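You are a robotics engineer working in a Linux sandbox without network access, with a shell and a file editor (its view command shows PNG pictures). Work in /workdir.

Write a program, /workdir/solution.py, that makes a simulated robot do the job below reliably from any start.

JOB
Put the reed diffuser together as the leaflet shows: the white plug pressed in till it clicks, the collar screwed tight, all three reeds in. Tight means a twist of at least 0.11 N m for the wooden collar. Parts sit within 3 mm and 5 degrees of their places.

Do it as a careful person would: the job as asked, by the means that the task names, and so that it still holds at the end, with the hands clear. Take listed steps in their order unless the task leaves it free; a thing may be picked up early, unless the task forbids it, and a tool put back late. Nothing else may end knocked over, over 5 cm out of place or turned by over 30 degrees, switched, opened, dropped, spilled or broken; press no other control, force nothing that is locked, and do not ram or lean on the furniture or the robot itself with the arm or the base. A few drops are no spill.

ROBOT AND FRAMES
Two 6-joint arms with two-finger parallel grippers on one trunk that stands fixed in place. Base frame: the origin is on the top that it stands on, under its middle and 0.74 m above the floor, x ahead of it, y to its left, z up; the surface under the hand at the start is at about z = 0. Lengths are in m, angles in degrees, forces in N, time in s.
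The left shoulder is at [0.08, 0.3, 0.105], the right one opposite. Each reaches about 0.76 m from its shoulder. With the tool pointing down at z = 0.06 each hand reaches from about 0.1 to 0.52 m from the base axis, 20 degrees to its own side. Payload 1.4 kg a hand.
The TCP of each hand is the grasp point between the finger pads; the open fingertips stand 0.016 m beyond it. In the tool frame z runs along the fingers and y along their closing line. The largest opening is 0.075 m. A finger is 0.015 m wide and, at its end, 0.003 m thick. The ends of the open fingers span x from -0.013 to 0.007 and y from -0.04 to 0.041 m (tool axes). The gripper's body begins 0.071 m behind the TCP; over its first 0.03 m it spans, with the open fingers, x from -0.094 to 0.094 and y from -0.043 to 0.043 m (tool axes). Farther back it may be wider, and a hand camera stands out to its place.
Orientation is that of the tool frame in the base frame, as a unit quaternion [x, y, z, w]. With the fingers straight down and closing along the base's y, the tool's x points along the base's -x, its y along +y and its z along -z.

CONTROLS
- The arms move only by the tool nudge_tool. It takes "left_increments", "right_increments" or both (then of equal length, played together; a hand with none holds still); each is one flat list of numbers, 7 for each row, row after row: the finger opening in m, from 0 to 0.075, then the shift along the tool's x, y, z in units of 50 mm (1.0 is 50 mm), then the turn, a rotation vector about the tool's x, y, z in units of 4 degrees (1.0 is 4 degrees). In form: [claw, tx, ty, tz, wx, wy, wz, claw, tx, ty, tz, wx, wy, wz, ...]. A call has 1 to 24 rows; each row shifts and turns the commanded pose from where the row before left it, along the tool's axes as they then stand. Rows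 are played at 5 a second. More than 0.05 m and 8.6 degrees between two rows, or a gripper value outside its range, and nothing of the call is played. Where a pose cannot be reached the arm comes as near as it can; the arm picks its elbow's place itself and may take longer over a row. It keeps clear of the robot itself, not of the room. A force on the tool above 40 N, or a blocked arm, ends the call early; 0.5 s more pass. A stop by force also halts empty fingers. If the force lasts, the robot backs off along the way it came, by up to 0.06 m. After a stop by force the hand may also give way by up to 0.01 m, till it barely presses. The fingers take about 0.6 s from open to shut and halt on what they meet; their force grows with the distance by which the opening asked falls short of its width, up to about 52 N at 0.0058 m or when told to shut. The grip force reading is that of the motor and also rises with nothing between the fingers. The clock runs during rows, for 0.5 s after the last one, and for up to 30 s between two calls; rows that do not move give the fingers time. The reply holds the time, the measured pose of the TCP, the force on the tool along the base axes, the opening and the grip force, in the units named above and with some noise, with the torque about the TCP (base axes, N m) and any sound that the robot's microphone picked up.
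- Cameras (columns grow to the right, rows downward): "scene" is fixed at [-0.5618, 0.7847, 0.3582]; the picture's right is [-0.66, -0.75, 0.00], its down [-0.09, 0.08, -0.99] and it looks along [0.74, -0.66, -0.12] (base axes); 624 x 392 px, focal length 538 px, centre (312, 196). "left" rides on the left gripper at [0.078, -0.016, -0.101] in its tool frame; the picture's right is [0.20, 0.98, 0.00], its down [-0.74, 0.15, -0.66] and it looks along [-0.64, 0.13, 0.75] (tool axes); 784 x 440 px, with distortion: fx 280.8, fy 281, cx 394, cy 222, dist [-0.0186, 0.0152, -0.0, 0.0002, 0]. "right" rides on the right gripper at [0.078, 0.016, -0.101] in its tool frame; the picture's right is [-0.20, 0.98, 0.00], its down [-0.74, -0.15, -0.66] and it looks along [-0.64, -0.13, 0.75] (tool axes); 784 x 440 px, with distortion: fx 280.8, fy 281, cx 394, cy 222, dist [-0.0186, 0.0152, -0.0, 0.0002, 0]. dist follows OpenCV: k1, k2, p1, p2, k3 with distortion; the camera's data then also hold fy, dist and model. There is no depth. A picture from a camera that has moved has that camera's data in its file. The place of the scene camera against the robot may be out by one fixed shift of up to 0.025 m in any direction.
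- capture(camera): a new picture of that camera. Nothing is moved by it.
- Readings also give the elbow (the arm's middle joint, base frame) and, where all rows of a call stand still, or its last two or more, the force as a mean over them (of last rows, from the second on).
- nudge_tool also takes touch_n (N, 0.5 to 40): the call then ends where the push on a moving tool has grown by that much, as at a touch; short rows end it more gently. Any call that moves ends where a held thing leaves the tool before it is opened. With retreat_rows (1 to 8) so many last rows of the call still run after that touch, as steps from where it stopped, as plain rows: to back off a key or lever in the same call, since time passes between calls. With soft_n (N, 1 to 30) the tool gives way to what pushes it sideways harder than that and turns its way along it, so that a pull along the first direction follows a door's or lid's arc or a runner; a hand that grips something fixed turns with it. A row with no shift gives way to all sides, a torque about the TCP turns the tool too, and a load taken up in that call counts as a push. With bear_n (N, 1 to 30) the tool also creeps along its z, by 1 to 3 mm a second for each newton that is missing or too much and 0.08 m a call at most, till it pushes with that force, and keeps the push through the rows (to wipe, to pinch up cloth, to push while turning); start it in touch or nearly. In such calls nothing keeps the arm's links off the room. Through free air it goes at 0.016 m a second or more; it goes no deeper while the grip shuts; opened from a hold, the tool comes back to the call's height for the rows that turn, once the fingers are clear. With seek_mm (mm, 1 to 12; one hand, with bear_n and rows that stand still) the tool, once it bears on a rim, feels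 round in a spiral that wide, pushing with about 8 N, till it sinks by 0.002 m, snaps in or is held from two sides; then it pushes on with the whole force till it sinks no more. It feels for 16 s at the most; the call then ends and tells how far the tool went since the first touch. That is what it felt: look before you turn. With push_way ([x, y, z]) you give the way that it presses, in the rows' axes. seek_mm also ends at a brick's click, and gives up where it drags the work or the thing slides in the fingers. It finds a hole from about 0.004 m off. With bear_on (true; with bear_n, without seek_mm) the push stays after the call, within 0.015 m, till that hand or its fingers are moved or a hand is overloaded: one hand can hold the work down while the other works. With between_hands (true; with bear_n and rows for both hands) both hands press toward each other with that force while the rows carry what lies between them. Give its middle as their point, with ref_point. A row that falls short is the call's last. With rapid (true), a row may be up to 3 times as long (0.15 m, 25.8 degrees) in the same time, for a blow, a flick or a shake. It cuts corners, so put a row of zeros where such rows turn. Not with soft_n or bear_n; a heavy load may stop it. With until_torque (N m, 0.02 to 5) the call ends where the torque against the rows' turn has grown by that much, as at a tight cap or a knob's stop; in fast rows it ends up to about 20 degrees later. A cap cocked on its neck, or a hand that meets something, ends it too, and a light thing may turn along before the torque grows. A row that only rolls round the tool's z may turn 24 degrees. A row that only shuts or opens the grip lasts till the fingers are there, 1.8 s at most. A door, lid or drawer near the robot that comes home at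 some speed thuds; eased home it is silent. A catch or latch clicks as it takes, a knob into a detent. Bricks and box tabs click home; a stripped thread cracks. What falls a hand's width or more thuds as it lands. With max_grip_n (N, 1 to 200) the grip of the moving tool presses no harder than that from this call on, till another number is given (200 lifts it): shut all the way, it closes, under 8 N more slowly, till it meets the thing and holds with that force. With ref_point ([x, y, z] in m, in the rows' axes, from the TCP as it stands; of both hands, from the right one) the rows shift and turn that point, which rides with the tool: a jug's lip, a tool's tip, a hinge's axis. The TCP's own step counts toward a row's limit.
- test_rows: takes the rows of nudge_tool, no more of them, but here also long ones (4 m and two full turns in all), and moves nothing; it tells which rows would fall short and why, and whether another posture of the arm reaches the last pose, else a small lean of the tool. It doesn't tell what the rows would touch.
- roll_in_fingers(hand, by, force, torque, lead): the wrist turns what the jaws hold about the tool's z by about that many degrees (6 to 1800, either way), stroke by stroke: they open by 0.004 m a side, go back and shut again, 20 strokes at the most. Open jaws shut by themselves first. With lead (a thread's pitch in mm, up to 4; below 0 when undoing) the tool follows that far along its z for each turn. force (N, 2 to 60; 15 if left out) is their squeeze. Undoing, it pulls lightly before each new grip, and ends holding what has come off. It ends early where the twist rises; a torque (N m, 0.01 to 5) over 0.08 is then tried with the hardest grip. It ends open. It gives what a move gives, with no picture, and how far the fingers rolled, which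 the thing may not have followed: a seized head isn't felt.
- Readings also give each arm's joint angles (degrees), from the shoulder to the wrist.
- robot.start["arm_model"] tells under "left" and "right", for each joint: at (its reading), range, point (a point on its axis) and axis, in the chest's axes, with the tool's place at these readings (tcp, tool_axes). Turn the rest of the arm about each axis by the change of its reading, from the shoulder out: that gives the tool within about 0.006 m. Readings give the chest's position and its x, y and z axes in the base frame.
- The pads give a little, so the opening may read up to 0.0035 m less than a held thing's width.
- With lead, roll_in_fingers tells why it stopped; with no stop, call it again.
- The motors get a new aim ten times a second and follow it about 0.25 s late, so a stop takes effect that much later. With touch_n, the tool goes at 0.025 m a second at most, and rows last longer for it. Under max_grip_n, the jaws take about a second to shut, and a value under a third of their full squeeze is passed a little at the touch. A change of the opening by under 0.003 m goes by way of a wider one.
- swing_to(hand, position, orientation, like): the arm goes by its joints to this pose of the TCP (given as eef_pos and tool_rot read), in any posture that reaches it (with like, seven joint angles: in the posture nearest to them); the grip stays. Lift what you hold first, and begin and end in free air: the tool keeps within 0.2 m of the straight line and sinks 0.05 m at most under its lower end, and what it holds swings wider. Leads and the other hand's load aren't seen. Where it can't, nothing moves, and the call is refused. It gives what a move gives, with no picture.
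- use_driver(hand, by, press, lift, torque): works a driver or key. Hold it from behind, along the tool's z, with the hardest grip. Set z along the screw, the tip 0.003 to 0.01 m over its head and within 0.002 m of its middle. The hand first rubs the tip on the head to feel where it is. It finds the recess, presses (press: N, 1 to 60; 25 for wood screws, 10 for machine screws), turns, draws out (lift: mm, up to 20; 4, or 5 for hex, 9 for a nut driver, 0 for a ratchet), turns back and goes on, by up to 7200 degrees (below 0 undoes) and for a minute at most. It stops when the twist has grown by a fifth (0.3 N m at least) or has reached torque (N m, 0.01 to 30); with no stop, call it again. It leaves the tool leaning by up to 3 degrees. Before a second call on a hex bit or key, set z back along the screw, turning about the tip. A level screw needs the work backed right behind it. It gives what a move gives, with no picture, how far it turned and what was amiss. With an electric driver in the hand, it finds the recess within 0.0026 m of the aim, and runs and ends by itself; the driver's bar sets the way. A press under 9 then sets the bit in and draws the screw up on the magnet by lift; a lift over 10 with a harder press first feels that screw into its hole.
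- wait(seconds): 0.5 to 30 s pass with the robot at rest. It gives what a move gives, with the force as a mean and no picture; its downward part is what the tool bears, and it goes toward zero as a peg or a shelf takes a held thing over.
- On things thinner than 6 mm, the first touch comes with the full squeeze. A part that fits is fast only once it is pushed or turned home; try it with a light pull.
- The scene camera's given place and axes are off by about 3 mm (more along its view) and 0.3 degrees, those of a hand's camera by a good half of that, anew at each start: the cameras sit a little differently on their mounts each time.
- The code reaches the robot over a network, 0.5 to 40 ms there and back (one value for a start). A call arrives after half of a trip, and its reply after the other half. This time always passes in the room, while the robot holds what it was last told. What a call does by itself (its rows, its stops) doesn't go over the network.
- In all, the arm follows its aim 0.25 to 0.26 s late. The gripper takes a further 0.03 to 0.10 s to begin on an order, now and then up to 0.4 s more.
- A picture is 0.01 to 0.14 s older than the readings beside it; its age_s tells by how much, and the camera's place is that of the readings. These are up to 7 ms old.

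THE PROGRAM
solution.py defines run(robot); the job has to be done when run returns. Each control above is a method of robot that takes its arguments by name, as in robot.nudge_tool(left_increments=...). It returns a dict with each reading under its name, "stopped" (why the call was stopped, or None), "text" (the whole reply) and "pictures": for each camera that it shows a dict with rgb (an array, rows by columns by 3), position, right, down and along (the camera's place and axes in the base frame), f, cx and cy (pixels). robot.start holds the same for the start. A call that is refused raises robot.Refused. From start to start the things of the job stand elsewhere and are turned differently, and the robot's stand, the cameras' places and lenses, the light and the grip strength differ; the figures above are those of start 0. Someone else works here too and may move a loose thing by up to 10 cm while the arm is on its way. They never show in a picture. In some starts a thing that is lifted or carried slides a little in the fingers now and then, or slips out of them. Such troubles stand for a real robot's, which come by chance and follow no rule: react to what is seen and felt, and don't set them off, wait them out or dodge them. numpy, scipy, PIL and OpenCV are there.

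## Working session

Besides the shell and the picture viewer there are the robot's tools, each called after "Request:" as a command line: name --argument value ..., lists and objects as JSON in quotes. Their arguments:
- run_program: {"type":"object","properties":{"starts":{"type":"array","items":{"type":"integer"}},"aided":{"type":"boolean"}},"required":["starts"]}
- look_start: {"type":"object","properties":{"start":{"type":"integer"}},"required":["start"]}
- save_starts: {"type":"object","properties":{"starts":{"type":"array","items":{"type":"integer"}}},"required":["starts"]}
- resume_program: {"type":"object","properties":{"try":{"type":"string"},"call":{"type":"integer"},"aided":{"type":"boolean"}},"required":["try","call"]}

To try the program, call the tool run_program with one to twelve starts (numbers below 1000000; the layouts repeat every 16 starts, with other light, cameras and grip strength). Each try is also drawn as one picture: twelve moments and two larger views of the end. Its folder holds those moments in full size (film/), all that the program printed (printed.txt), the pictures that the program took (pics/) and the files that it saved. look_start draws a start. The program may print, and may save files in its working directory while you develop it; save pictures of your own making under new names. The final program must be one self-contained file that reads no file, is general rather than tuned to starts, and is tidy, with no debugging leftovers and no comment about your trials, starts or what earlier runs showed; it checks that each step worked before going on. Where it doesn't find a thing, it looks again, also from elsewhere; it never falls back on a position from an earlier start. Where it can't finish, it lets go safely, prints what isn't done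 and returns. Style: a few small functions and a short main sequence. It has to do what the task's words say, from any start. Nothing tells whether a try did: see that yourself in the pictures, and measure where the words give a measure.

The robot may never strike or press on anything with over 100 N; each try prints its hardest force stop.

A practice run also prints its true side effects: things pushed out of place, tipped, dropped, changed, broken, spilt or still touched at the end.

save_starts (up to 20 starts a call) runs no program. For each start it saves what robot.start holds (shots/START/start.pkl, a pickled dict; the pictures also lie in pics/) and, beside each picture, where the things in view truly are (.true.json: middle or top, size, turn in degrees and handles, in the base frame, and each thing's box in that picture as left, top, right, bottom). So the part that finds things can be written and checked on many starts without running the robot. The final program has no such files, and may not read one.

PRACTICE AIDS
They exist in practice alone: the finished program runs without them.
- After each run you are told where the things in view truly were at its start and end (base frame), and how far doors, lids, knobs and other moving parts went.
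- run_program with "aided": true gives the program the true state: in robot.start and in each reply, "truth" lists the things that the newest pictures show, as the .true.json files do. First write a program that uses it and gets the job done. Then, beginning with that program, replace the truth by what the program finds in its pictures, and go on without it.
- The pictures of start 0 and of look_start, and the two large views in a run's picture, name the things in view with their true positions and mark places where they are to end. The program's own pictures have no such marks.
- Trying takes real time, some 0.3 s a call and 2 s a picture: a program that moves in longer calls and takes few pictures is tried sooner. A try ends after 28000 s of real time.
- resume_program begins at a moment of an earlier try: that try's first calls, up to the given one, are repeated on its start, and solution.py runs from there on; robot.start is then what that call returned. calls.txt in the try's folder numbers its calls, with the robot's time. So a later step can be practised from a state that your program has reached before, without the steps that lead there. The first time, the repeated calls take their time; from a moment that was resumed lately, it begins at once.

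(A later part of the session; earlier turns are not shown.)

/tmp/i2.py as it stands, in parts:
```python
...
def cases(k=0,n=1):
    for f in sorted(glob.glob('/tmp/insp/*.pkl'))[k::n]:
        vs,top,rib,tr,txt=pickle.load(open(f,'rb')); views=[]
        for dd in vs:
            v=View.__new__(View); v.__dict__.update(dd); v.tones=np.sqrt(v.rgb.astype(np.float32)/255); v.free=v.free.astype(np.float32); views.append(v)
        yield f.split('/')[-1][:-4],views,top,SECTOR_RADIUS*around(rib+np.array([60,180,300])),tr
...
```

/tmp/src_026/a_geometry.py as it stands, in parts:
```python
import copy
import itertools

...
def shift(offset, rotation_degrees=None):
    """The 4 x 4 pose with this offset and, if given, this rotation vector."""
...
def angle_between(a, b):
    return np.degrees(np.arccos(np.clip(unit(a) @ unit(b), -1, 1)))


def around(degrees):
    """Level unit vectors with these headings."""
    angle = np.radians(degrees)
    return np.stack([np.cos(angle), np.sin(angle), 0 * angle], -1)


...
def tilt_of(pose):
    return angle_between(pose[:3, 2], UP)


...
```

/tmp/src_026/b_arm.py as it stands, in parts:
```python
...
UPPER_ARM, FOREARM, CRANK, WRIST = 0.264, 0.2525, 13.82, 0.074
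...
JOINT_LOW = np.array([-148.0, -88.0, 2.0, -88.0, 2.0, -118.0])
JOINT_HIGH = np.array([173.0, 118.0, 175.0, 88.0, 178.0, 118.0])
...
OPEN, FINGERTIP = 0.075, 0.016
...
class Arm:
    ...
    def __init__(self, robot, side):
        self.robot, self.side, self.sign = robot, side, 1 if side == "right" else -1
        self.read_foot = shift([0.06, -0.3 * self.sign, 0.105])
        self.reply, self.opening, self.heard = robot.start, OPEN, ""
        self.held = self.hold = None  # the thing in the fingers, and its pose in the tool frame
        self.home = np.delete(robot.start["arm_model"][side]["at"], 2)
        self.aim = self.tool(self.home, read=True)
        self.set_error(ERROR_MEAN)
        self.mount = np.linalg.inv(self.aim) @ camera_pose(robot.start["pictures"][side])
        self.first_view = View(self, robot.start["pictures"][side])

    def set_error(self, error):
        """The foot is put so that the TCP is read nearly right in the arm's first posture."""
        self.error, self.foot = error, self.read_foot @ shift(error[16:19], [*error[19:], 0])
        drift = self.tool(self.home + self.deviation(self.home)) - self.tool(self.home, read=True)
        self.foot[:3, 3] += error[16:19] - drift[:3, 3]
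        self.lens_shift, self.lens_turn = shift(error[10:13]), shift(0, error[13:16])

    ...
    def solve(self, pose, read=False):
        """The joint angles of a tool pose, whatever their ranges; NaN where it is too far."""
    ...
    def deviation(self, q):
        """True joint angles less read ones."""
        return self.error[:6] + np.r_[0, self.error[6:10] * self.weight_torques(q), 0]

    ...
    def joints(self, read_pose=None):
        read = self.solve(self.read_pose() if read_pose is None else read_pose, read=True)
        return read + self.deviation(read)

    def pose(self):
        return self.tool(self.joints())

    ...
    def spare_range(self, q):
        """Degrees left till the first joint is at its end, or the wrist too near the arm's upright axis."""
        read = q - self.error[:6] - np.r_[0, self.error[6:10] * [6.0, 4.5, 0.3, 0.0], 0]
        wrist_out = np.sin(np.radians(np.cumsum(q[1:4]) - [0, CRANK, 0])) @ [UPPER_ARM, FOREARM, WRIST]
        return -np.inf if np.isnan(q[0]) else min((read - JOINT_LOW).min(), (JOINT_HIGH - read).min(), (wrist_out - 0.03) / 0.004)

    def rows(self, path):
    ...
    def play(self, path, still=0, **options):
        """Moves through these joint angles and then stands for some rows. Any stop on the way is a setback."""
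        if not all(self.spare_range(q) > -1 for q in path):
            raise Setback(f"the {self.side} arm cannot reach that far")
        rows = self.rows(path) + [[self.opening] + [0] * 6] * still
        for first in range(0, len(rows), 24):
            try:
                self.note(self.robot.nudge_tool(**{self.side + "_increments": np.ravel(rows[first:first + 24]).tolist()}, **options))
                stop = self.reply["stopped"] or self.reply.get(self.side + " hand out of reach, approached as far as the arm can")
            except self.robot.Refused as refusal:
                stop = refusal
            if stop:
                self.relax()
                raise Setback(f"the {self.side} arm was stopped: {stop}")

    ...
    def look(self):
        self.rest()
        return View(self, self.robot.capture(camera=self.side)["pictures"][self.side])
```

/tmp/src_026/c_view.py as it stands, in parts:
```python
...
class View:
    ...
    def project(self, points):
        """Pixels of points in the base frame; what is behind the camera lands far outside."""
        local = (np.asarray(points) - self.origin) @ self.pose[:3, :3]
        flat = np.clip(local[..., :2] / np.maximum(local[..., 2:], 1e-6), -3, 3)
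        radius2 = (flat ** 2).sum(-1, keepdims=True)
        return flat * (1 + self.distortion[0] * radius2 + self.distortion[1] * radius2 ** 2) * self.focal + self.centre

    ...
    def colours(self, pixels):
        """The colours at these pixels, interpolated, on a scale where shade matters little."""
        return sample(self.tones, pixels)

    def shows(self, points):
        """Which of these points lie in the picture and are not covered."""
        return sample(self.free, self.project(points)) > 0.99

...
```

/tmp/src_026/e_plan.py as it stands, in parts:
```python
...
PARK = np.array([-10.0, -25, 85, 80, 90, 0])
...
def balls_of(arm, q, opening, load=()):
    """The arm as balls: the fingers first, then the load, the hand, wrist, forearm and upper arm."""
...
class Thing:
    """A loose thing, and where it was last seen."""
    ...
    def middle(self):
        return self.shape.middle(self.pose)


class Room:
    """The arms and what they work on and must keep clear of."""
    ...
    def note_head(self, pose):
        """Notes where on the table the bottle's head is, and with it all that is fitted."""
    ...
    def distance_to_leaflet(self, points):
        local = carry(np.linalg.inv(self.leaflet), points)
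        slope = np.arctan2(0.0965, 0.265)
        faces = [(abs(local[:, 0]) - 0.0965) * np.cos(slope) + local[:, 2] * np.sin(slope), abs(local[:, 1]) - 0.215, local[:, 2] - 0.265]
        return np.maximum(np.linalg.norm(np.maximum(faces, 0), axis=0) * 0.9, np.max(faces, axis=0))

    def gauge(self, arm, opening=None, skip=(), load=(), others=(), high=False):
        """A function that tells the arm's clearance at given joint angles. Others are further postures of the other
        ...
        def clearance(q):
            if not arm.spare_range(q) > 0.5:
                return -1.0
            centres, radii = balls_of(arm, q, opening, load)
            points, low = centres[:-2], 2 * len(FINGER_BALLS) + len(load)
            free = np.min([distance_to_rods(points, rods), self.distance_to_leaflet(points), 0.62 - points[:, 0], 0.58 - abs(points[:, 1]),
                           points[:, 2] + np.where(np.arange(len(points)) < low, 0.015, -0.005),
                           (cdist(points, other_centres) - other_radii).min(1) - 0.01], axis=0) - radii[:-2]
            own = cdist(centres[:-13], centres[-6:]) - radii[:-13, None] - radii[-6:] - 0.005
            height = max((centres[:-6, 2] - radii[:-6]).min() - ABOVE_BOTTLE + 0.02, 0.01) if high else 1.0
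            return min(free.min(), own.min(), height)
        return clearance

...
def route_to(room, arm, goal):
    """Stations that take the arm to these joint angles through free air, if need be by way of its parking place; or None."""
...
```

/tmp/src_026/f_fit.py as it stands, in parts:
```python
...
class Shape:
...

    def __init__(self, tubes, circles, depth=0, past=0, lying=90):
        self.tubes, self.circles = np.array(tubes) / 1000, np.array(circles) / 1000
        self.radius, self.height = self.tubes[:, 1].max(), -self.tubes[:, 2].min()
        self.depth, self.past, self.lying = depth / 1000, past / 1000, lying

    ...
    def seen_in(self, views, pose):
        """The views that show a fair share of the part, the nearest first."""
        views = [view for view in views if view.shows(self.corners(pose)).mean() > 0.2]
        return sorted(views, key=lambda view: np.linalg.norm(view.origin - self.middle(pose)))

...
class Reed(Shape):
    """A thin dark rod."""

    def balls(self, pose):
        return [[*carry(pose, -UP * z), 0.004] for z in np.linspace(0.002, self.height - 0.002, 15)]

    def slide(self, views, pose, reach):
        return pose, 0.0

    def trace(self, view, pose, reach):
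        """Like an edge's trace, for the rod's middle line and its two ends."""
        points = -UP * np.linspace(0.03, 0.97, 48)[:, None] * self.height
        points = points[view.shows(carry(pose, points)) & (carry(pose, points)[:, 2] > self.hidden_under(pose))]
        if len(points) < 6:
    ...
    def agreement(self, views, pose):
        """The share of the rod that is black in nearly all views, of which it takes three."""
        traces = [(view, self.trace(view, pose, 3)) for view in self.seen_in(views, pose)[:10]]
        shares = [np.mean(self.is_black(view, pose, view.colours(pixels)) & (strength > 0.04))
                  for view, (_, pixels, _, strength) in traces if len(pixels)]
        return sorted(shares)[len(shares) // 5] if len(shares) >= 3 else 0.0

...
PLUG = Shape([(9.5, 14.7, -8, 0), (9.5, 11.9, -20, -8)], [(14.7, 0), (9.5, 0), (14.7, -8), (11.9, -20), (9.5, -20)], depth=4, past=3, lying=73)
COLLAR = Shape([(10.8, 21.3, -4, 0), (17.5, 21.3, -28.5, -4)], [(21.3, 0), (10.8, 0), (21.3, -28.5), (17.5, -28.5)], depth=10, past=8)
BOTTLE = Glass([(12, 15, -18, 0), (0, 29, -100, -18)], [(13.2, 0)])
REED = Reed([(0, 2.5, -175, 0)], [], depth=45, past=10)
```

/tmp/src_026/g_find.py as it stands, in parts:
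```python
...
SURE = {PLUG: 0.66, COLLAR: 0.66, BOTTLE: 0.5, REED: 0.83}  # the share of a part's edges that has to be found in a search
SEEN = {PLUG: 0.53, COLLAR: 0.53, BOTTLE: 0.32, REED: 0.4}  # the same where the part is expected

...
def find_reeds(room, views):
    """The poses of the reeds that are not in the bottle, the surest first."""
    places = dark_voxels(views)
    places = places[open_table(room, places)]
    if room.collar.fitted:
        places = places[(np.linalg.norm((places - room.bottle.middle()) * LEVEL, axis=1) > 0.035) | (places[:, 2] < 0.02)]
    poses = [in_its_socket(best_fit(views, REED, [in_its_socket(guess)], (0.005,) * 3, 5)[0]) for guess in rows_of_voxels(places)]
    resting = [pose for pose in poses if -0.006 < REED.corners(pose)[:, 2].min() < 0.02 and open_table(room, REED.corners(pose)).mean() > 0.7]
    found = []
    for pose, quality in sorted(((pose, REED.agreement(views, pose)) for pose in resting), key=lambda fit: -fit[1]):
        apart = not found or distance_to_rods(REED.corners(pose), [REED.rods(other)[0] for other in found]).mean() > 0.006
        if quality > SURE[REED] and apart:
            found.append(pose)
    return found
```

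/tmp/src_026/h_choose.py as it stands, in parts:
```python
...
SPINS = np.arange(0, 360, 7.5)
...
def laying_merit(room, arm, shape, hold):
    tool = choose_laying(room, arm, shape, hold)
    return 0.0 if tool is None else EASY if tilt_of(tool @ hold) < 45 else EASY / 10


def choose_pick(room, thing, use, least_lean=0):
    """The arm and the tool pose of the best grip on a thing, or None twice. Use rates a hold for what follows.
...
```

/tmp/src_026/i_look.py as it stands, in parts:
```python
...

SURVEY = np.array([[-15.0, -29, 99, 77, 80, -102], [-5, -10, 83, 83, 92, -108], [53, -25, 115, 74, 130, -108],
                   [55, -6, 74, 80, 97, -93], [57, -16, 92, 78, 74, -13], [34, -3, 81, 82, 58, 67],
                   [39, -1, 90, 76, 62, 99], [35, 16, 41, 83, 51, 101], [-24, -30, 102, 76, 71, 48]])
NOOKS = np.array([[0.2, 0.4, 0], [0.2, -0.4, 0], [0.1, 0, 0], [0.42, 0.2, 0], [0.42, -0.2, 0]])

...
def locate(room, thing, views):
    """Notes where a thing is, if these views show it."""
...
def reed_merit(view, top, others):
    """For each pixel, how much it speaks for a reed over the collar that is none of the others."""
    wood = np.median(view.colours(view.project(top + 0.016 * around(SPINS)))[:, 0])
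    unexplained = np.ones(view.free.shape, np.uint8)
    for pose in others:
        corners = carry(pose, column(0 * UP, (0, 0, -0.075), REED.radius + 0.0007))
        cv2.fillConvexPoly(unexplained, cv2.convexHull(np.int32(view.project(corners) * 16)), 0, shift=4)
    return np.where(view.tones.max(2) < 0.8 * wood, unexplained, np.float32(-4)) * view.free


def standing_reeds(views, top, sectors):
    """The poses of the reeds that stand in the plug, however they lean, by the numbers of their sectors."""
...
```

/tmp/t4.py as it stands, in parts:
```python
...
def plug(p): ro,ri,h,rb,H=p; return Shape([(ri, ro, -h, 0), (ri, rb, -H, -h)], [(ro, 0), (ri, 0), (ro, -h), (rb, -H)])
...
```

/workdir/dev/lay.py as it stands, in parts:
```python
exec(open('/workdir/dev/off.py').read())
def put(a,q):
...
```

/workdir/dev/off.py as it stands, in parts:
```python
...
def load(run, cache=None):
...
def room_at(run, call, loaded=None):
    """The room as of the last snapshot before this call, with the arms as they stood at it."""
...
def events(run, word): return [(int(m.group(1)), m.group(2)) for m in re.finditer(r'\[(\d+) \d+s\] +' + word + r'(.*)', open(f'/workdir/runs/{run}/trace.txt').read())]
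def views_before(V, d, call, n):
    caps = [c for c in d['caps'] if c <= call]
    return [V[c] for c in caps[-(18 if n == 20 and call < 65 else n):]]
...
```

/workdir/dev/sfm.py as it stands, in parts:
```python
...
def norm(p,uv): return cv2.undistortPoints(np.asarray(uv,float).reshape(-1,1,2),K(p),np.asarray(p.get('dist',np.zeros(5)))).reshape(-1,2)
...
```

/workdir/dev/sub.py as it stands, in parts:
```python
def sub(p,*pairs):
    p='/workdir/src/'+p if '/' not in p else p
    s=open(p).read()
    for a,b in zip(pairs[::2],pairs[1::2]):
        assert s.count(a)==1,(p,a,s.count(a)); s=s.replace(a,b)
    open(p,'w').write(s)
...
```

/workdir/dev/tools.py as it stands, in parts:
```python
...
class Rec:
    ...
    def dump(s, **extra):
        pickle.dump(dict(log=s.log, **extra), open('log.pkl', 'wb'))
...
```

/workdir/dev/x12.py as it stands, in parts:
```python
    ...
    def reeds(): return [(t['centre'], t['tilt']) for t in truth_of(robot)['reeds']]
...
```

```bash
cd /workdir && cat > /tmp/k0.py <<'E'
exec(open('/workdir/dev/off.py').read())
out={}
for run,call,name,n in (('026_start39',733,'reed',0),('026_start48',120,'plug',6),('026_start49',159,'collar',6),('026_start40',121,'plug',6),('026_start50',177,'plug',24),('025_start38',123,'plug',6),('025_start39',229,'collar',21),('025_start40',120,'plug',6),('025_start41',166,'collar',6),('025_start46',123,'plug',6),('025_start47',357,'collar',24)):
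    room,V,d=room_at(run,call)
    if name=='reed': th=room.reeds[2]
    else:
        th=getattr(room,name); views=views_before(V,d,call,n); locate(room,th,views)
        b=[t for c,t in events(run,'locate bottle') if c<=call][-1]; room.note_head(shift(np.array(eval(b[b.index('[([')+2:].split(']')[0]+']'))/1000))
    for a in room.arms: a.robot=None; a.held=None; a.first_view.arm=None
    out[run]=(room.arms,[dict(t.__dict__,shape=None) for t in room.things],{k:getattr(room,k) for k in ('leaflet','sockets','boards','turned')},room.things.index(th))
    print(run,name,th.middle(),round(tilt_of(th.pose)),th.pose[:3,2],'leaflet',room.distance_to_leaflet(th.middle()[None]),room.leaflet[:2,3],room.leaflet[:2,0])
pickle.dump(out,open('/tmp/k0.pkl','wb'))
E
OMP_NUM_THREADS=1 python /tmp/k0.py
cat > /tmp/k1.py <<'E'
exec(open('/workdir/dev/off.py').read())
CASES=pickle.load(open('/tmp/k0.pkl','rb'))
def case(run):
    arms,things,rest,k=copy.deepcopy(CASES[run]); room=Room.__new__(Room); room.arms=arms
    room.bottle,room.plug,room.collar=Thing("bottle", BOTTLE), Thing("plug", PLUG), Thing("collar", COLLAR); room.reeds=[Thing("reed", REED) for _ in range(3)]; room.things=[room.bottle,room.plug,room.collar,*room.reeds]
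    for t,dd in zip(room.things,things): dd.pop('shape'); t.__dict__.update(dd)
    for a in arms: a.refused=[]
    room.__dict__.update(rest); return room,room.things[k]
if __name__=='__main__':
  for run in CASES:
    room,th=case(run); t0=time.time()
    arm,tool=choose_pick(room,th,lambda arm,hold: laying_merit(room,arm,th.shape,hold),least_lean=-30)
    print(run,th.name,round(tilt_of(th.pose)),arm and (arm.side,round(angle_between(-tool[:3,2],th.pose[:3,2])),round(180-tilt_of(tool)),arm.solve(tool).round()),round(time.time()-t0),'s')
E
OMP_NUM_THREADS=1 python /tmp/k1.py
```

```text
026_start39 reed [ 0.3857 -0.2353  0.0083] 86 [-0.929   0.3639  0.0668] leaflet [0.0113] [ 0.5196 -0.0292] [ 0.9903 -0.1392]
026_start48 plug [ 0.4661 -0.2173  0.0141] 75 [0.8162 0.5179 0.2563] leaflet [0.0141] [ 0.5725 -0.036 ] [1. 0.]
026_start49 collar [ 0.4367 -0.1124  0.0219] 92 [-0.1072  0.9933 -0.0422] leaflet [0.0313] [ 0.5523 -0.0194] [0.9976 0.0698]
026_start40 plug [ 0.0815 -0.0073  0.0103] 2 [ 0.0263 -0.0031  0.9996] leaflet [0.3059] [ 0.5024 -0.0767] [0.9994 0.0349]
026_start50 plug [ 0.0701 -0.4508  0.0062] 73 [-0.5963 -0.7485  0.29  ] leaflet [0.4615] [0.5984 0.0787] [ 0.9994 -0.0349]
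025_start38 plug [ 0.4593 -0.1309  0.0112] 175 [-0.0407  0.0777 -0.9961] leaflet [0.0645] [0.5771 0.1284] [0.9848 0.1736]
025_start39 collar [ 0.1327 -0.1142  0.0145] 179 [-0.0003 -0.0112 -0.9999] leaflet [0.2645] [ 0.5216 -0.0252] [ 0.9903 -0.1392]
025_start40 plug [0.0707 0.1344 0.0105] 178 [ 0.0169 -0.0298 -0.9994] leaflet [0.3114] [ 0.5024 -0.0767] [0.9994 0.0349]
025_start41 collar [ 0.3618 -0.0914  0.0235] 179 [-0.0091  0.0103 -0.9999] leaflet [0.121] [0.5785 0.024 ] [1. 0.]
025_start46 plug [ 0.1509 -0.1225  0.0106] 178 [ 0.0314  0.0219 -0.9993] leaflet [0.2717] [0.5243 0.0106] [0.9976 0.0698]
025_start47 collar [ 0.3392 -0.2815  0.0213] 90 [ 0.5164 -0.8563 -0.0011] leaflet [0.1133] [0.5223 0.0126] [0.9976 0.0698]
026_start39 reed 86 None 1 s
026_start48 plug 75 None 0 s
026_start49 collar 92 None 0 s
026_start40 plug 2 None 3 s
026_start50 plug 73 ('right', 80, 12, array([-95., -26., 149.,  47.,  86.,  31.])) 1 s
025_start38 plug 175 ('right', 140, 35, array([ 40.,  48.,  75.,  64., 124., -78.])) 3 s
025_start39 collar 179 ('left', 160, 20, array([65., 37., 86., 57., 69., 88.])) 4 s
025_start40 plug 178 ('right', 150, 29, array([72., 40., 85., 58., 60., 86.])) 5 s
025_start41 collar 179 ('left', 140, 40, array([ 36.,  43.,  85.,  43.,  51., 107.])) 2 s
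025_start46 plug 178 ('right', 150, 32, array([108., -18., 156.,  43., 121., -86.])) 3 s
025_start47 collar 90 ('right', 70, 21, array([-15.,  22., 108.,  61.,  71.,  41.])) 1 s
```

```bash
cd /workdir && cat > /tmp/e3.py <<'E'
exec(open('/workdir/dev/sub.py').read())
sub('i_look.py', '''    wood = np.median(view.colours(view.project(top + 0.016 * around(SPINS)))[:, 0])
''', '''    face = top + 0.016 * around(SPINS)
    wood = np.median(view.colours(view.project(face[view.shows(face)]))[:, 0])
''', '''SURVEY = np.array([[-15.0, -29, 99, 77, 80, -102], [-5, -10, 83, 83, 92, -108], [53, -25, 115, 74, 130, -108],
                   [55, -6, 74, 80, 97, -93], [57, -16, 92, 78, 74, -13], [34, -3, 81, 82, 58, 67],
                   [39, -1, 90, 76, 62, 99], [35, 16, 41, 83, 51, 101], [-24, -30, 102, 76, 71, 48]])
''', '''SURVEY = np.array([[-15.0, -29, 99, 77, 80, -102], [-5, -10, 85, 81, 92, -108], [53, -25, 115, 74, 130, -108],
                   [55, -6, 74, 80, 97, -93], [57, -16, 92, 78, 74, -13], [34, -3, 83, 80, 58, 67],
                   [39, -1, 90, 76, 62, 99], [35, 15, 46, 78, 51, 101], [-24, -30, 102, 76, 71, 48]])
''')
sub('b_arm.py', '''        """Degrees left till the first joint is at its end, or the wrist too near the arm's upright axis."""
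        read = q - self.error[:6] - np.r_[0, self.error[6:10] * [6.0, 4.5, 0.3, 0.0], 0]
        wrist_out = np.sin(np.radians(np.cumsum(q[1:4]) - [0, CRANK, 0])) @ [UPPER_ARM, FOREARM, WRIST]
        return -np.inf if np.isnan(q[0]) else min((read - JOINT_LOW).min(), (JOINT_HIGH - read).min(), (wrist_out - 0.03) / 0.004)
''', '''        """Degrees left till the first joint is at its end, or the wrist too near the forearm or the arm's upright axis."""
        if np.isnan(q[0]):
            return -np.inf
        read = q - self.error[:6] - np.r_[0, self.error[6:10] * [6.0, 4.5, 0.3, 0.0], 0]
        wrist_fold = q[3] + 0.2 * max(abs(q[4] - 90) - 20, 0)
        wrist_out = np.sin(np.radians(np.cumsum(q[1:4]) - [0, CRANK, 0])) @ [UPPER_ARM, FOREARM, WRIST]
        return min((read - JOINT_LOW).min(), (JOINT_HIGH - read).min(), 90 - wrist_fold, (wrist_out - 0.03) / 0.004)
''', '''                stop = self.reply["stopped"] or self.reply.get(self.side + " hand out of reach, approached as far as the arm can")
''', '''                short = self.reply.get(self.side + " hand out of reach, approached as far as the arm can")
                stop = self.reply["stopped"] or short
                self.dead_ends += [self.joints()] if short else []
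''', '''        self.home = np.delete''', '''        self.dead_ends = []  # joint angles from which it could not go on
        self.home = np.delete''')
sub('e_plan.py', '''            return min(free.min(), own.min(), height)
''', '''            return min(free.min(), own.min(), height, *(0.001 * max(abs(q - end).max() - 3, 3) for end in arm.dead_ends))
''')
sub('f_fit.py', '''    def __init__(self, tubes, circles, depth=0, past=0, lying=90):
''', '''    fair_share = 0.2

    def __init__(self, tubes, circles, depth=0, past=0, lying=90):
''', '''.mean() > 0.2]''', '''.mean() > self.fair_share]''', '''    """A thin dark rod."""

''', '''    """A thin dark rod."""

    fair_share = 0.12

''', '''                  for view, (_, pixels, _, strength) in traces if len(pixels)]''', '''                  for view, (_, pixels, _, strength) in traces if len(pixels) > 9]''')
sub('g_find.py', '''        if quality > SURE[REED] and apart:''', '''        if quality > (SURE[REED] if tilt_of(pose) < 10 else SURE_OF_LYING_REED) and apart:''',
'''SEEN = {''', '''SURE_OF_LYING_REED = 0.88  # more than the dark side of a board gives
SEEN = {''')
E
python /tmp/e3.py; cat > /tmp/s1.py <<'E'
exec(open('/workdir/dev/off.py').read())
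room,V,d=room_at('026_start27',62); a=room.arms[0]
for q in SURVEY:
    c,r=balls_of(a,q,OPEN); print(q, a.tool(q)[:3,3].round(3), round((c[:-6,2]-r[:-6]).min(),3), round(a.spare_range(q),1))
rows=pickle.load(open('/tmp/j1.pkl','rb')); E={}
out=[]
for r in rows:
    if r[0] not in E: E[r[0]]=pickle.load(open(f'/workdir/runs/{r[0]}/log.pkl','rb'))['errors']
    a.set_error(E[r[0]][r[2]=='right']); q=r[3]+r[4]; q=q+a.deviation(q); out.append((q[3]+.2*max(abs(q[4]-90)-20,0),q[3],q[4],np.linalg.norm(r[5][3:]),r[0]))
for o in sorted(out,reverse=True)[:22]: print(np.round(o[:4],2),o[4])
E
OMP_NUM_THREADS=1 python /tmp/s1.py
```

```text
[ -15.  -29.   99.   77.   80. -102.] [0.282 0.379 0.276] 0.24 9.2
[  -5.  -10.   85.   81.   92. -108.] [0.35  0.377 0.275] 0.245 5.2
[  53.  -25.  115.   74.  130. -108.] [0.291 0.215 0.242] 0.219 6.9
[ 55.  -6.  74.  80.  97. -93.] [0.288 0.075 0.32 ] 0.285 6.2
[ 57. -16.  92.  78.  74. -13.] [0.148 0.085 0.246] 0.227 8.2
[34. -3. 83. 80. 58. 67.] [0.22  0.04  0.284] 0.25 6.2
[39. -1. 90. 76. 62. 99.] [0.224 0.012 0.244] 0.221 10.2
[ 35.  15.  46.  78.  51. 101.] [ 0.294 -0.037  0.407] 0.341 8.2
[-24. -30. 102.  76.  71.  48.] [0.263 0.304 0.265] 0.228 10.2
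[91.6  89.33 58.64  0.04] 026_start24
[ 91.56  84.56 145.02   0.01] 024_start28
[91.4  89.17 58.82  0.08] 024_start24
[91.08 88.87 58.92  0.05] 025_start40
[91.04 87.4  51.8   0.4 ] 024_start24
[90.91 90.91 84.54  0.1 ] 024_start24
[90.89 87.26 51.82  0.4 ] 026_start24
[90.86 88.59 58.63  0.02] 026_start40
[90.86 86.47 48.07  0.04] 026_start44
[90.72 87.1  51.9   0.31] 025_start40
[90.67 87.03 51.81  0.45] 026_start40
[90.65 90.65 94.96  0.17] 024_start24
[90.54 86.7  50.81  0.07] 025_start47
[90.51 86.07 47.77  0.03] 026_start44
[90.46 87.72 56.3   0.04] 026_start46
[90.39 87.65 56.28  0.05] 024_start30
[90.3  85.86 47.78  0.08] 025_start38
[90.26 85.78 47.6   0.02] 026_start38
[90.26 87.52 56.3   0.02] 026_start46
[90.06 83.06 34.98  0.06] 024_start24
[89.78 85.55 48.86  0.07] 026_start44
[89.76 85.92 50.79  0.05] 026_start47
```

```bash
cd /workdir && cat dev/lay.py /tmp/c2.py /tmp/c3.py
```

```text
exec(open('/workdir/dev/off.py').read())
def put(a,q):
    P=a.tool(q-a.deviation(q),read=True); a.reply=dict(a.reply,**{a.side+'_eef_pos':P[:3,3],a.side+'_tool_rot':Rotation.from_matrix(P[:3,:3]).as_quat()}); a.relax()
def layouts(k):
    for s,leaflet,boards,poses,sockets,errors,st in pickle.load(open(f'/tmp/lay{k}.pkl','rb')):
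        class R: start=st
        room=Room(R); room.leaflet,room.boards,room.sockets=leaflet,boards,sockets
        for t,P in zip(room.things,poses): t.pose=P
        for a,e in zip(room.arms,errors): a.set_error(e); put(a,PARK)
        yield s,room
exec(open('/workdir/dev/lay.py').read())
res=[]
for s,room in layouts(sys.argv[1]):
    b=room.bottle.pose[:3,3]
    for th, offs in ((room.plug, np.array([UP*.044, UP*.008])), (room.collar, np.array([UP*.061, UP*.0195]))):
        memo={}
        def use(a,h):
            k=(a.side,h.tobytes())
            if k not in memo: memo[k]=stances(room,a,th.shape,h,b+offs).max()
            return memo[k]
        P=th.pose; m=th.middle()*LEVEL
        for ang in range(0,360,30):
            p=m+around(ang)*(.095 if ang%60 else .065); th.pose=None
            gap=min(distance_to_rods(p[None]+UP*.02,room.rods())[0],room.distance_to_leaflet(p[None])[0])-th.shape.radius
            if gap<.01: continue
            on=room.boards[int((p[0]+.1)/CELL),int((p[1]+.56)/CELL)]
            th.pose=shift(p+UP*(th.shape.height+.009*on))
            arm,tool=choose_pick(room,th,use); kind=0
            if not arm: arm,tool=choose_pick(room,th,lambda a,h:laying_merit(room,a,th.shape,h),-30); kind=1 if arm else 2
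            res.append((s,th.name,p[0],p[1],gap,kind))
        th.pose=P
        if th is room.plug: th.fitted=True; room.note_head(room.bottle.pose)
pickle.dump(res,open(f'/tmp/cov{sys.argv[1]}.pkl','wb'))
import pickle,numpy as np
R=sum((pickle.load(open(f'/tmp/cov{k}.pkl','rb')) for k in (0,1)),[])
print(len(R),'relay',sum(r[5]==1 for r in R),'none',sum(r[5]==2 for r in R))
print(' | '.join(f"{r[0]}{r[1][0]} {r[2]:.2f},{r[3]:.2f} g{r[4]*100:.0f}" for r in R if r[5]==2).replace('0.','.'))
```

```bash
cd /workdir && cat > /tmp/e4.py <<'E'
exec(open('/workdir/dev/sub.py').read())
sub('e_plan.py', '''            if not arm.spare_range(q) > 0.5:
                return -1.0
''', '''            if (spare := arm.spare_range(q) - 0.5) <= 0:
                return 0.002 * spare
''')
E
python /tmp/e4.py; time (OMP_NUM_THREADS=1 python /tmp/c2.py 0 & OMP_NUM_THREADS=1 python /tmp/c2.py 1; wait); python /tmp/c3.py
```

```text
308 relay 8 none 1
4c .15,.30 g2
real	3m2.331s
user	5m44.577s
sys	0m0.525s
```

```bash
cd /workdir && cat > /tmp/e5.py <<'E'
exec(open('/workdir/dev/sub.py').read())
sub('a_geometry.py', '''import copy
''', '''"""Puts the reed diffuser together: the plug pressed in, the collar screwed tight, a reed in each sector of the plug.

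The arms' readings are some degrees off, so the program first calibrates them from the hands' own pictures. It finds
each part by laying its outline onto the pictures. One hand carries the part while the other watches it and the bottle
from two sides. A step that does not work is repeated after a new look. The job itself is at the end of the file.
"""
import copy
''')
E
python /tmp/e5.py; ./build.sh dev/z_dev.py && rm -rf /tmp/src_027 && cp -r src /tmp/src_027; cat > /tmp/smoke.py <<'E'
exec(open('/tmp/i2.py').read().split("src=open")[0])
for name,views,top,sectors,tr in cases():
    if name in('026_start24_541','026_start27_649'): print(name,len(tr),len(standing_reeds(views,top,sectors)))
room,V,d=room_at('026_start24',561); print(len(find_reeds(room,views_before(V,d,561,6))))
room,V,d=room_at('026_start39',660); print(len(find_reeds(room,views_before(V,d,660,6))))
a=room.arms[0]; a.dead_ends=[PARK+1]; print(room.gauge(a)(PARK), route_to(room,a,SURVEY[3]))
E
OMP_NUM_THREADS=1 python /tmp/smoke.py
```

```text
026_start24_541 3 3
026_start27_649 3 3
0
2
0.003 None
```

```bash
cd /workdir && ls src dev && grep -n "dead_end" -r src && cat /tmp/smoke.py
```

```text
dev:
base.py
cache_9.pkl
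calls.py
design.py
err_0.pkl
err_1.pkl
err_10.pkl
err_11.pkl
err_12.pkl
err_13.pkl
err_14.pkl
err_15.pkl
err_2.pkl
err_3.pkl
err_4.pkl
err_5.pkl
err_6.pkl
err_7.pkl
err_8.pkl
err_9.pkl
kin.py
lay.py
mask_left.png
mask_right.png
moved.py
off.py
reedfit.py
room_0.pkl
room_1.pkl
room_10.pkl
room_11.pkl
room_12.pkl
room_13.pkl
room_14.pkl
room_15.pkl
room_2.pkl
room_3.pkl
room_4.pkl
room_5.pkl
room_6.pkl
room_7.pkl
room_8.pkl
room_9.pkl
sfm.py
sub.py
tools.py
tr.sh
turns.py
x1.py
x10.py
x11.py
x12.py
x13.py
x2.py
x3.py
x4.py
x5.py
x6.py
x7.py
x8.py
x9.py
z_dev.py
z_fault.py

src:
a_geometry.py
b_arm.py
c_view.py
d_calibrate.py
e_plan.py
f_fit.py
g_find.py
h_choose.py
i_look.py
j_hand.py
k_steps.py
m_main.py
src/e_plan.py:114:            return min(free.min(), own.min(), height, *(0.001 * max(abs(q - end).max() - 3, 3) for end in arm.dead_ends))
src/b_arm.py:27:        self.dead_ends = []  # joint angles from which it could not go on
src/b_arm.py:137:                self.dead_ends += [self.joints()] if short else []
exec(open('/tmp/i2.py').read().split("src=open")[0])
for name,views,top,sectors,tr in cases():
    if name in('026_start24_541','026_start27_649'): print(name,len(tr),len(standing_reeds(views,top,sectors)))
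room,V,d=room_at('026_start24',561); print(len(find_reeds(room,views_before(V,d,561,6))))
room,V,d=room_at('026_start39',660); print(len(find_reeds(room,views_before(V,d,660,6))))
a=room.arms[0]; a.dead_ends=[PARK+1]; print(room.gauge(a)(PARK), route_to(room,a,SURVEY[3]))
```

```bash
cd /workdir && cat src/e_plan.py
```

```text
# ---------------------------------------------------------------- keeping clear

# Balls (x, y, z, radius) in the tool frame; those of a finger are counted from its pad.
FINGER_BALLS = np.array([[-0.001, 0.002, 0.012, 0.004], [-0.003, 0.003, 0.0, 0.008], [-0.007, 0.006, -0.019, 0.012],
                         [-0.011, 0.010, -0.039, 0.017], [-0.005, 0.015, -0.056, 0.016], [-0.04, 0.014, -0.06, 0.02],
                         [-0.075, 0.014, -0.068, 0.018]])
BODY_BALLS = np.array([[x, y, -0.086, 0.023] for x in (-0.018, -0.07) for y in (-0.025, 0.025)]
                      + [[-0.044, 0, z, 0.033] for z in (-0.12, -0.16)] + [[-0.082, 0, -0.1, 0.018], [0.005, 0, -0.125, 0.012], [0.03, 0, -0.12, 0.014], [0.052, 0, -0.116, 0.016]])
STAND = [([0, 0, 0], [0, 0, 0.1], 0.055), ([0, 0, 0.05], [-0.15, 0, 0.6], 0.035)] + [([0.06, y, 0], [0.06, y, 0.08], 0.05) for y in (-0.3, 0.3)]
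PARK = np.array([-10.0, -25, 85, 80, 90, 0])
ABOVE_BOTTLE = 0.12
RIM_TOP, PLUG_TOP_LOOSE, PLUG_TOP, COLLAR_TOP_LOOSE, COLLAR_TOP, REED_TOP = 0.1, 0.111, 0.108, 0.119, 0.113, 0.183
PITCH, SECTOR_RADIUS = 0.003, 0.0058


def balls_of(arm, q, opening, load=()):
    """The arm as balls: the fingers first, then the load, the hand, wrist, forearm and upper arm."""
    shoulder, elbow, pitch, wrist, tool = arm.links(q)
    finger = FINGER_BALLS + [0, opening / 2, 0, 0]
    hand = np.vstack([finger, finger * [1, -1, 1, 1], *load, BODY_BALLS, [*arm.mount[:3, 3] + [0.005, 0, -0.007], 0.021]])
    centres = [carry(tool, hand[:, :3]), carry(pitch, [[0, 0, 0], [-0.06, 0, WRIST]]),
               carry(elbow, [[-0.055 * (1 - k / 5), 0, 0.05 * k] for k in range(5)]),
               carry(shoulder, [[0, 0, 0.053 * k] for k in range(5, -1, -1)])]
    return np.vstack(centres), np.r_[hand[:, 3], 0.042, 0.038, 0.06, [0.04] * 4, 0.055, [0.045] * 4, 0.055]


def distance_to_rods(points, rods):
    """From each point to the nearest of some cylinders (one end, other end, radius)."""
    start, end, radius = (np.array(column, float) for column in zip(*rods))
    way, offset = unit(end - start), points[:, None] - (start + end) / 2
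    along = abs((offset * way).sum(2))
    across = np.sqrt(np.maximum((offset ** 2).sum(2) - along ** 2, 0))
    return np.hypot(np.maximum(across - radius, 0), np.maximum(along - np.linalg.norm(end - start, axis=1) / 2, 0)).min(1)


class Thing:
    """A loose thing, and where it was last seen."""

    def __init__(self, name, shape):
        self.name, self.shape, self.pose, self.fitted = name, shape, None, False
        self.tries = 0  # how often the robot has set out to fit it

    def middle(self):
        return self.shape.middle(self.pose)


class Room:
    """The arms and what they work on and must keep clear of."""

    def __init__(self, robot):
        self.arms = [Arm(robot, "left"), Arm(robot, "right")]
        self.bottle, self.plug, self.collar = Thing("bottle", BOTTLE), Thing("plug", PLUG), Thing("collar", COLLAR)
        self.reeds = [Thing("reed", REED) for _ in range(3)]
        self.things = [self.bottle, self.plug, self.collar, *self.reeds]
        self.leaflet, self.sockets, self.boards = None, [], None
        self.turned = 0.0  # by how many degrees the collar has been screwed down

    def other(self, arm):
        return self.arms[arm is self.arms[0]]

    def holder(self, thing):
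        return next((arm for arm in self.arms if arm.held is thing), None)

    def head(self):
        """What now forms the top of the bottle."""
        return next((thing for thing in (self.collar, self.plug) if thing.fitted), self.bottle)

    def has_clicked(self):
        return any(sound in arm.heard for arm in self.arms for sound in ("snap", "click"))

    def head_top(self):
        if self.collar.fitted:
            return max(COLLAR_TOP_LOOSE - PITCH * self.turned / 360, COLLAR_TOP)
        return (PLUG_TOP if self.has_clicked() else PLUG_TOP_LOOSE) if self.plug.fitted else RIM_TOP

    def note_head(self, pose):
        """Notes where on the table the bottle's head is, and with it all that is fitted."""
        place = pose[:3, 3] * LEVEL
        for thing in self.things:
            if thing.fitted:
                thing.pose = shift(place - self.bottle.pose[:3, 3] * LEVEL) @ thing.pose
        self.bottle.pose = shift(place + UP * RIM_TOP)
        self.head().pose = shift(place + UP * self.head_top())

    def rods(self, skip=()):
        standing = [thing for thing in self.things if thing.pose is not None and thing not in skip and not self.holder(thing)]
        return STAND + self.sockets + [rod for thing in standing for rod in thing.shape.rods(thing.pose)]

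    def distance_to_leaflet(self, points):
        local = carry(np.linalg.inv(self.leaflet), points)
        slope = np.arctan2(0.0965, 0.265)
        faces = [(abs(local[:, 0]) - 0.0965) * np.cos(slope) + local[:, 2] * np.sin(slope), abs(local[:, 1]) - 0.215, local[:, 2] - 0.265]
        return np.maximum(np.linalg.norm(np.maximum(faces, 0), axis=0) * 0.9, np.max(faces, axis=0))

    def gauge(self, arm, opening=None, skip=(), load=(), others=(), high=False):
        """A function that tells the arm's clearance at given joint angles. Others are further postures of the other
        arm. With high, all that is lower than the bottle counts as tight, as things there may have been moved."""
        opening, rods, other = arm.width() if opening is None else opening, self.rods(skip), self.other(arm)
        other_load = other.held.shape.balls(other.hold) if other.held else ()
        blocked = [balls_of(other, q, OPEN, other_load) for q in (other.joints(), *others)]
        other_centres, other_radii = (np.concatenate(column) for column in zip(*blocked))

        def clearance(q):
            if (spare := arm.spare_range(q) - 0.5) <= 0:
                return 0.002 * spare
            centres, radii = balls_of(arm, q, opening, load)
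            points, low = centres[:-2], 2 * len(FINGER_BALLS) + len(load)
            free = np.min([distance_to_rods(points, rods), self.distance_to_leaflet(points), 0.62 - points[:, 0], 0.58 - abs(points[:, 1]),
                           points[:, 2] + np.where(np.arange(len(points)) < low, 0.015, -0.005),
                           (cdist(points, other_centres) - other_radii).min(1) - 0.01], axis=0) - radii[:-2]
            own = cdist(centres[:-13], centres[-6:]) - radii[:-13, None] - radii[-6:] - 0.005
            height = max((centres[:-6, 2] - radii[:-6]).min() - ABOVE_BOTTLE + 0.02, 0.01) if high else 1.0
            return min(free.min(), own.min(), height, *(0.001 * max(abs(q - end).max() - 3, 3) for end in arm.dead_ends))
        return clearance


def find_route(clearance, start, goal, margin=0.02):
    """Stations in joint space from start to goal that keep the margin, or None."""
    ends = [(start, min(clearance(start), margin) - 0.002), (goal, min(clearance(goal), margin) - 0.002)]

    def is_free(a, b):
        count = int(abs(b - a).max() / 2) + 2
        for q in np.linspace(a, b, count)[np.argsort(np.arange(count) % 5, kind="stable")]:
            if clearance(q) < min(margin, *(least + abs(q - end).max() * 0.001 for end, least in ends)):
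                return False
        return True

    if is_free(start, goal):
        return [goal]
    trees = [[[start]], [[goal]]]
    for attempt in range(800):
        grown, other = trees[attempt % 2], trees[1 - attempt % 2]
        target = start + (goal - start) * RANDOM.random() + RANDOM.normal([0, -12, -5, -5, 0, 0], 15 + attempt / 50)
        branch = min(grown, key=lambda b: np.linalg.norm(b[-1] - target))
        target = branch[-1] + (target - branch[-1]) * RANDOM.uniform(0.3, 1)
        if clearance(target) > 0 and is_free(branch[-1], target):
            grown.append(branch + [target])
            near = min(other, key=lambda b: np.linalg.norm(b[-1] - target))
            if is_free(target, near[-1]):
                route = (grown[-1] + near[::-1])[::1 if attempt % 2 == 0 else -1]
                for k in range(len(route) - 2, 0, -1):
                    if is_free(route[k - 1], route[k + 1]):
                        del route[k]
                return route[1:]
    return None


def route_to(room, arm, goal):
    """Stations that take the arm to these joint angles through free air, if need be by way of its parking place; or None."""
    start, opening = arm.joints(), max(arm.width(), arm.opening)
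    load = arm.held.shape.balls(arm.hold) if arm.held else ()
    for high, margin, stops in ((True, 0.02, [goal]), (False, 0.012, [goal]), (False, 0.008, [PARK, goal])):
        clearance = room.gauge(arm, opening, load=load, high=high)
        legs = [clearance(end) > 0 and find_route(clearance, begin, end, margin) for begin, end in zip([start, *stops], stops)]
        if all(legs):
            return sum(legs, [])
    return None


def travel(room, arm, goal):
    route = route_to(room, arm, goal)
    if route is None:
        raise Setback(f"the {arm.side} arm has no free way")
    arm.follow(route)
```

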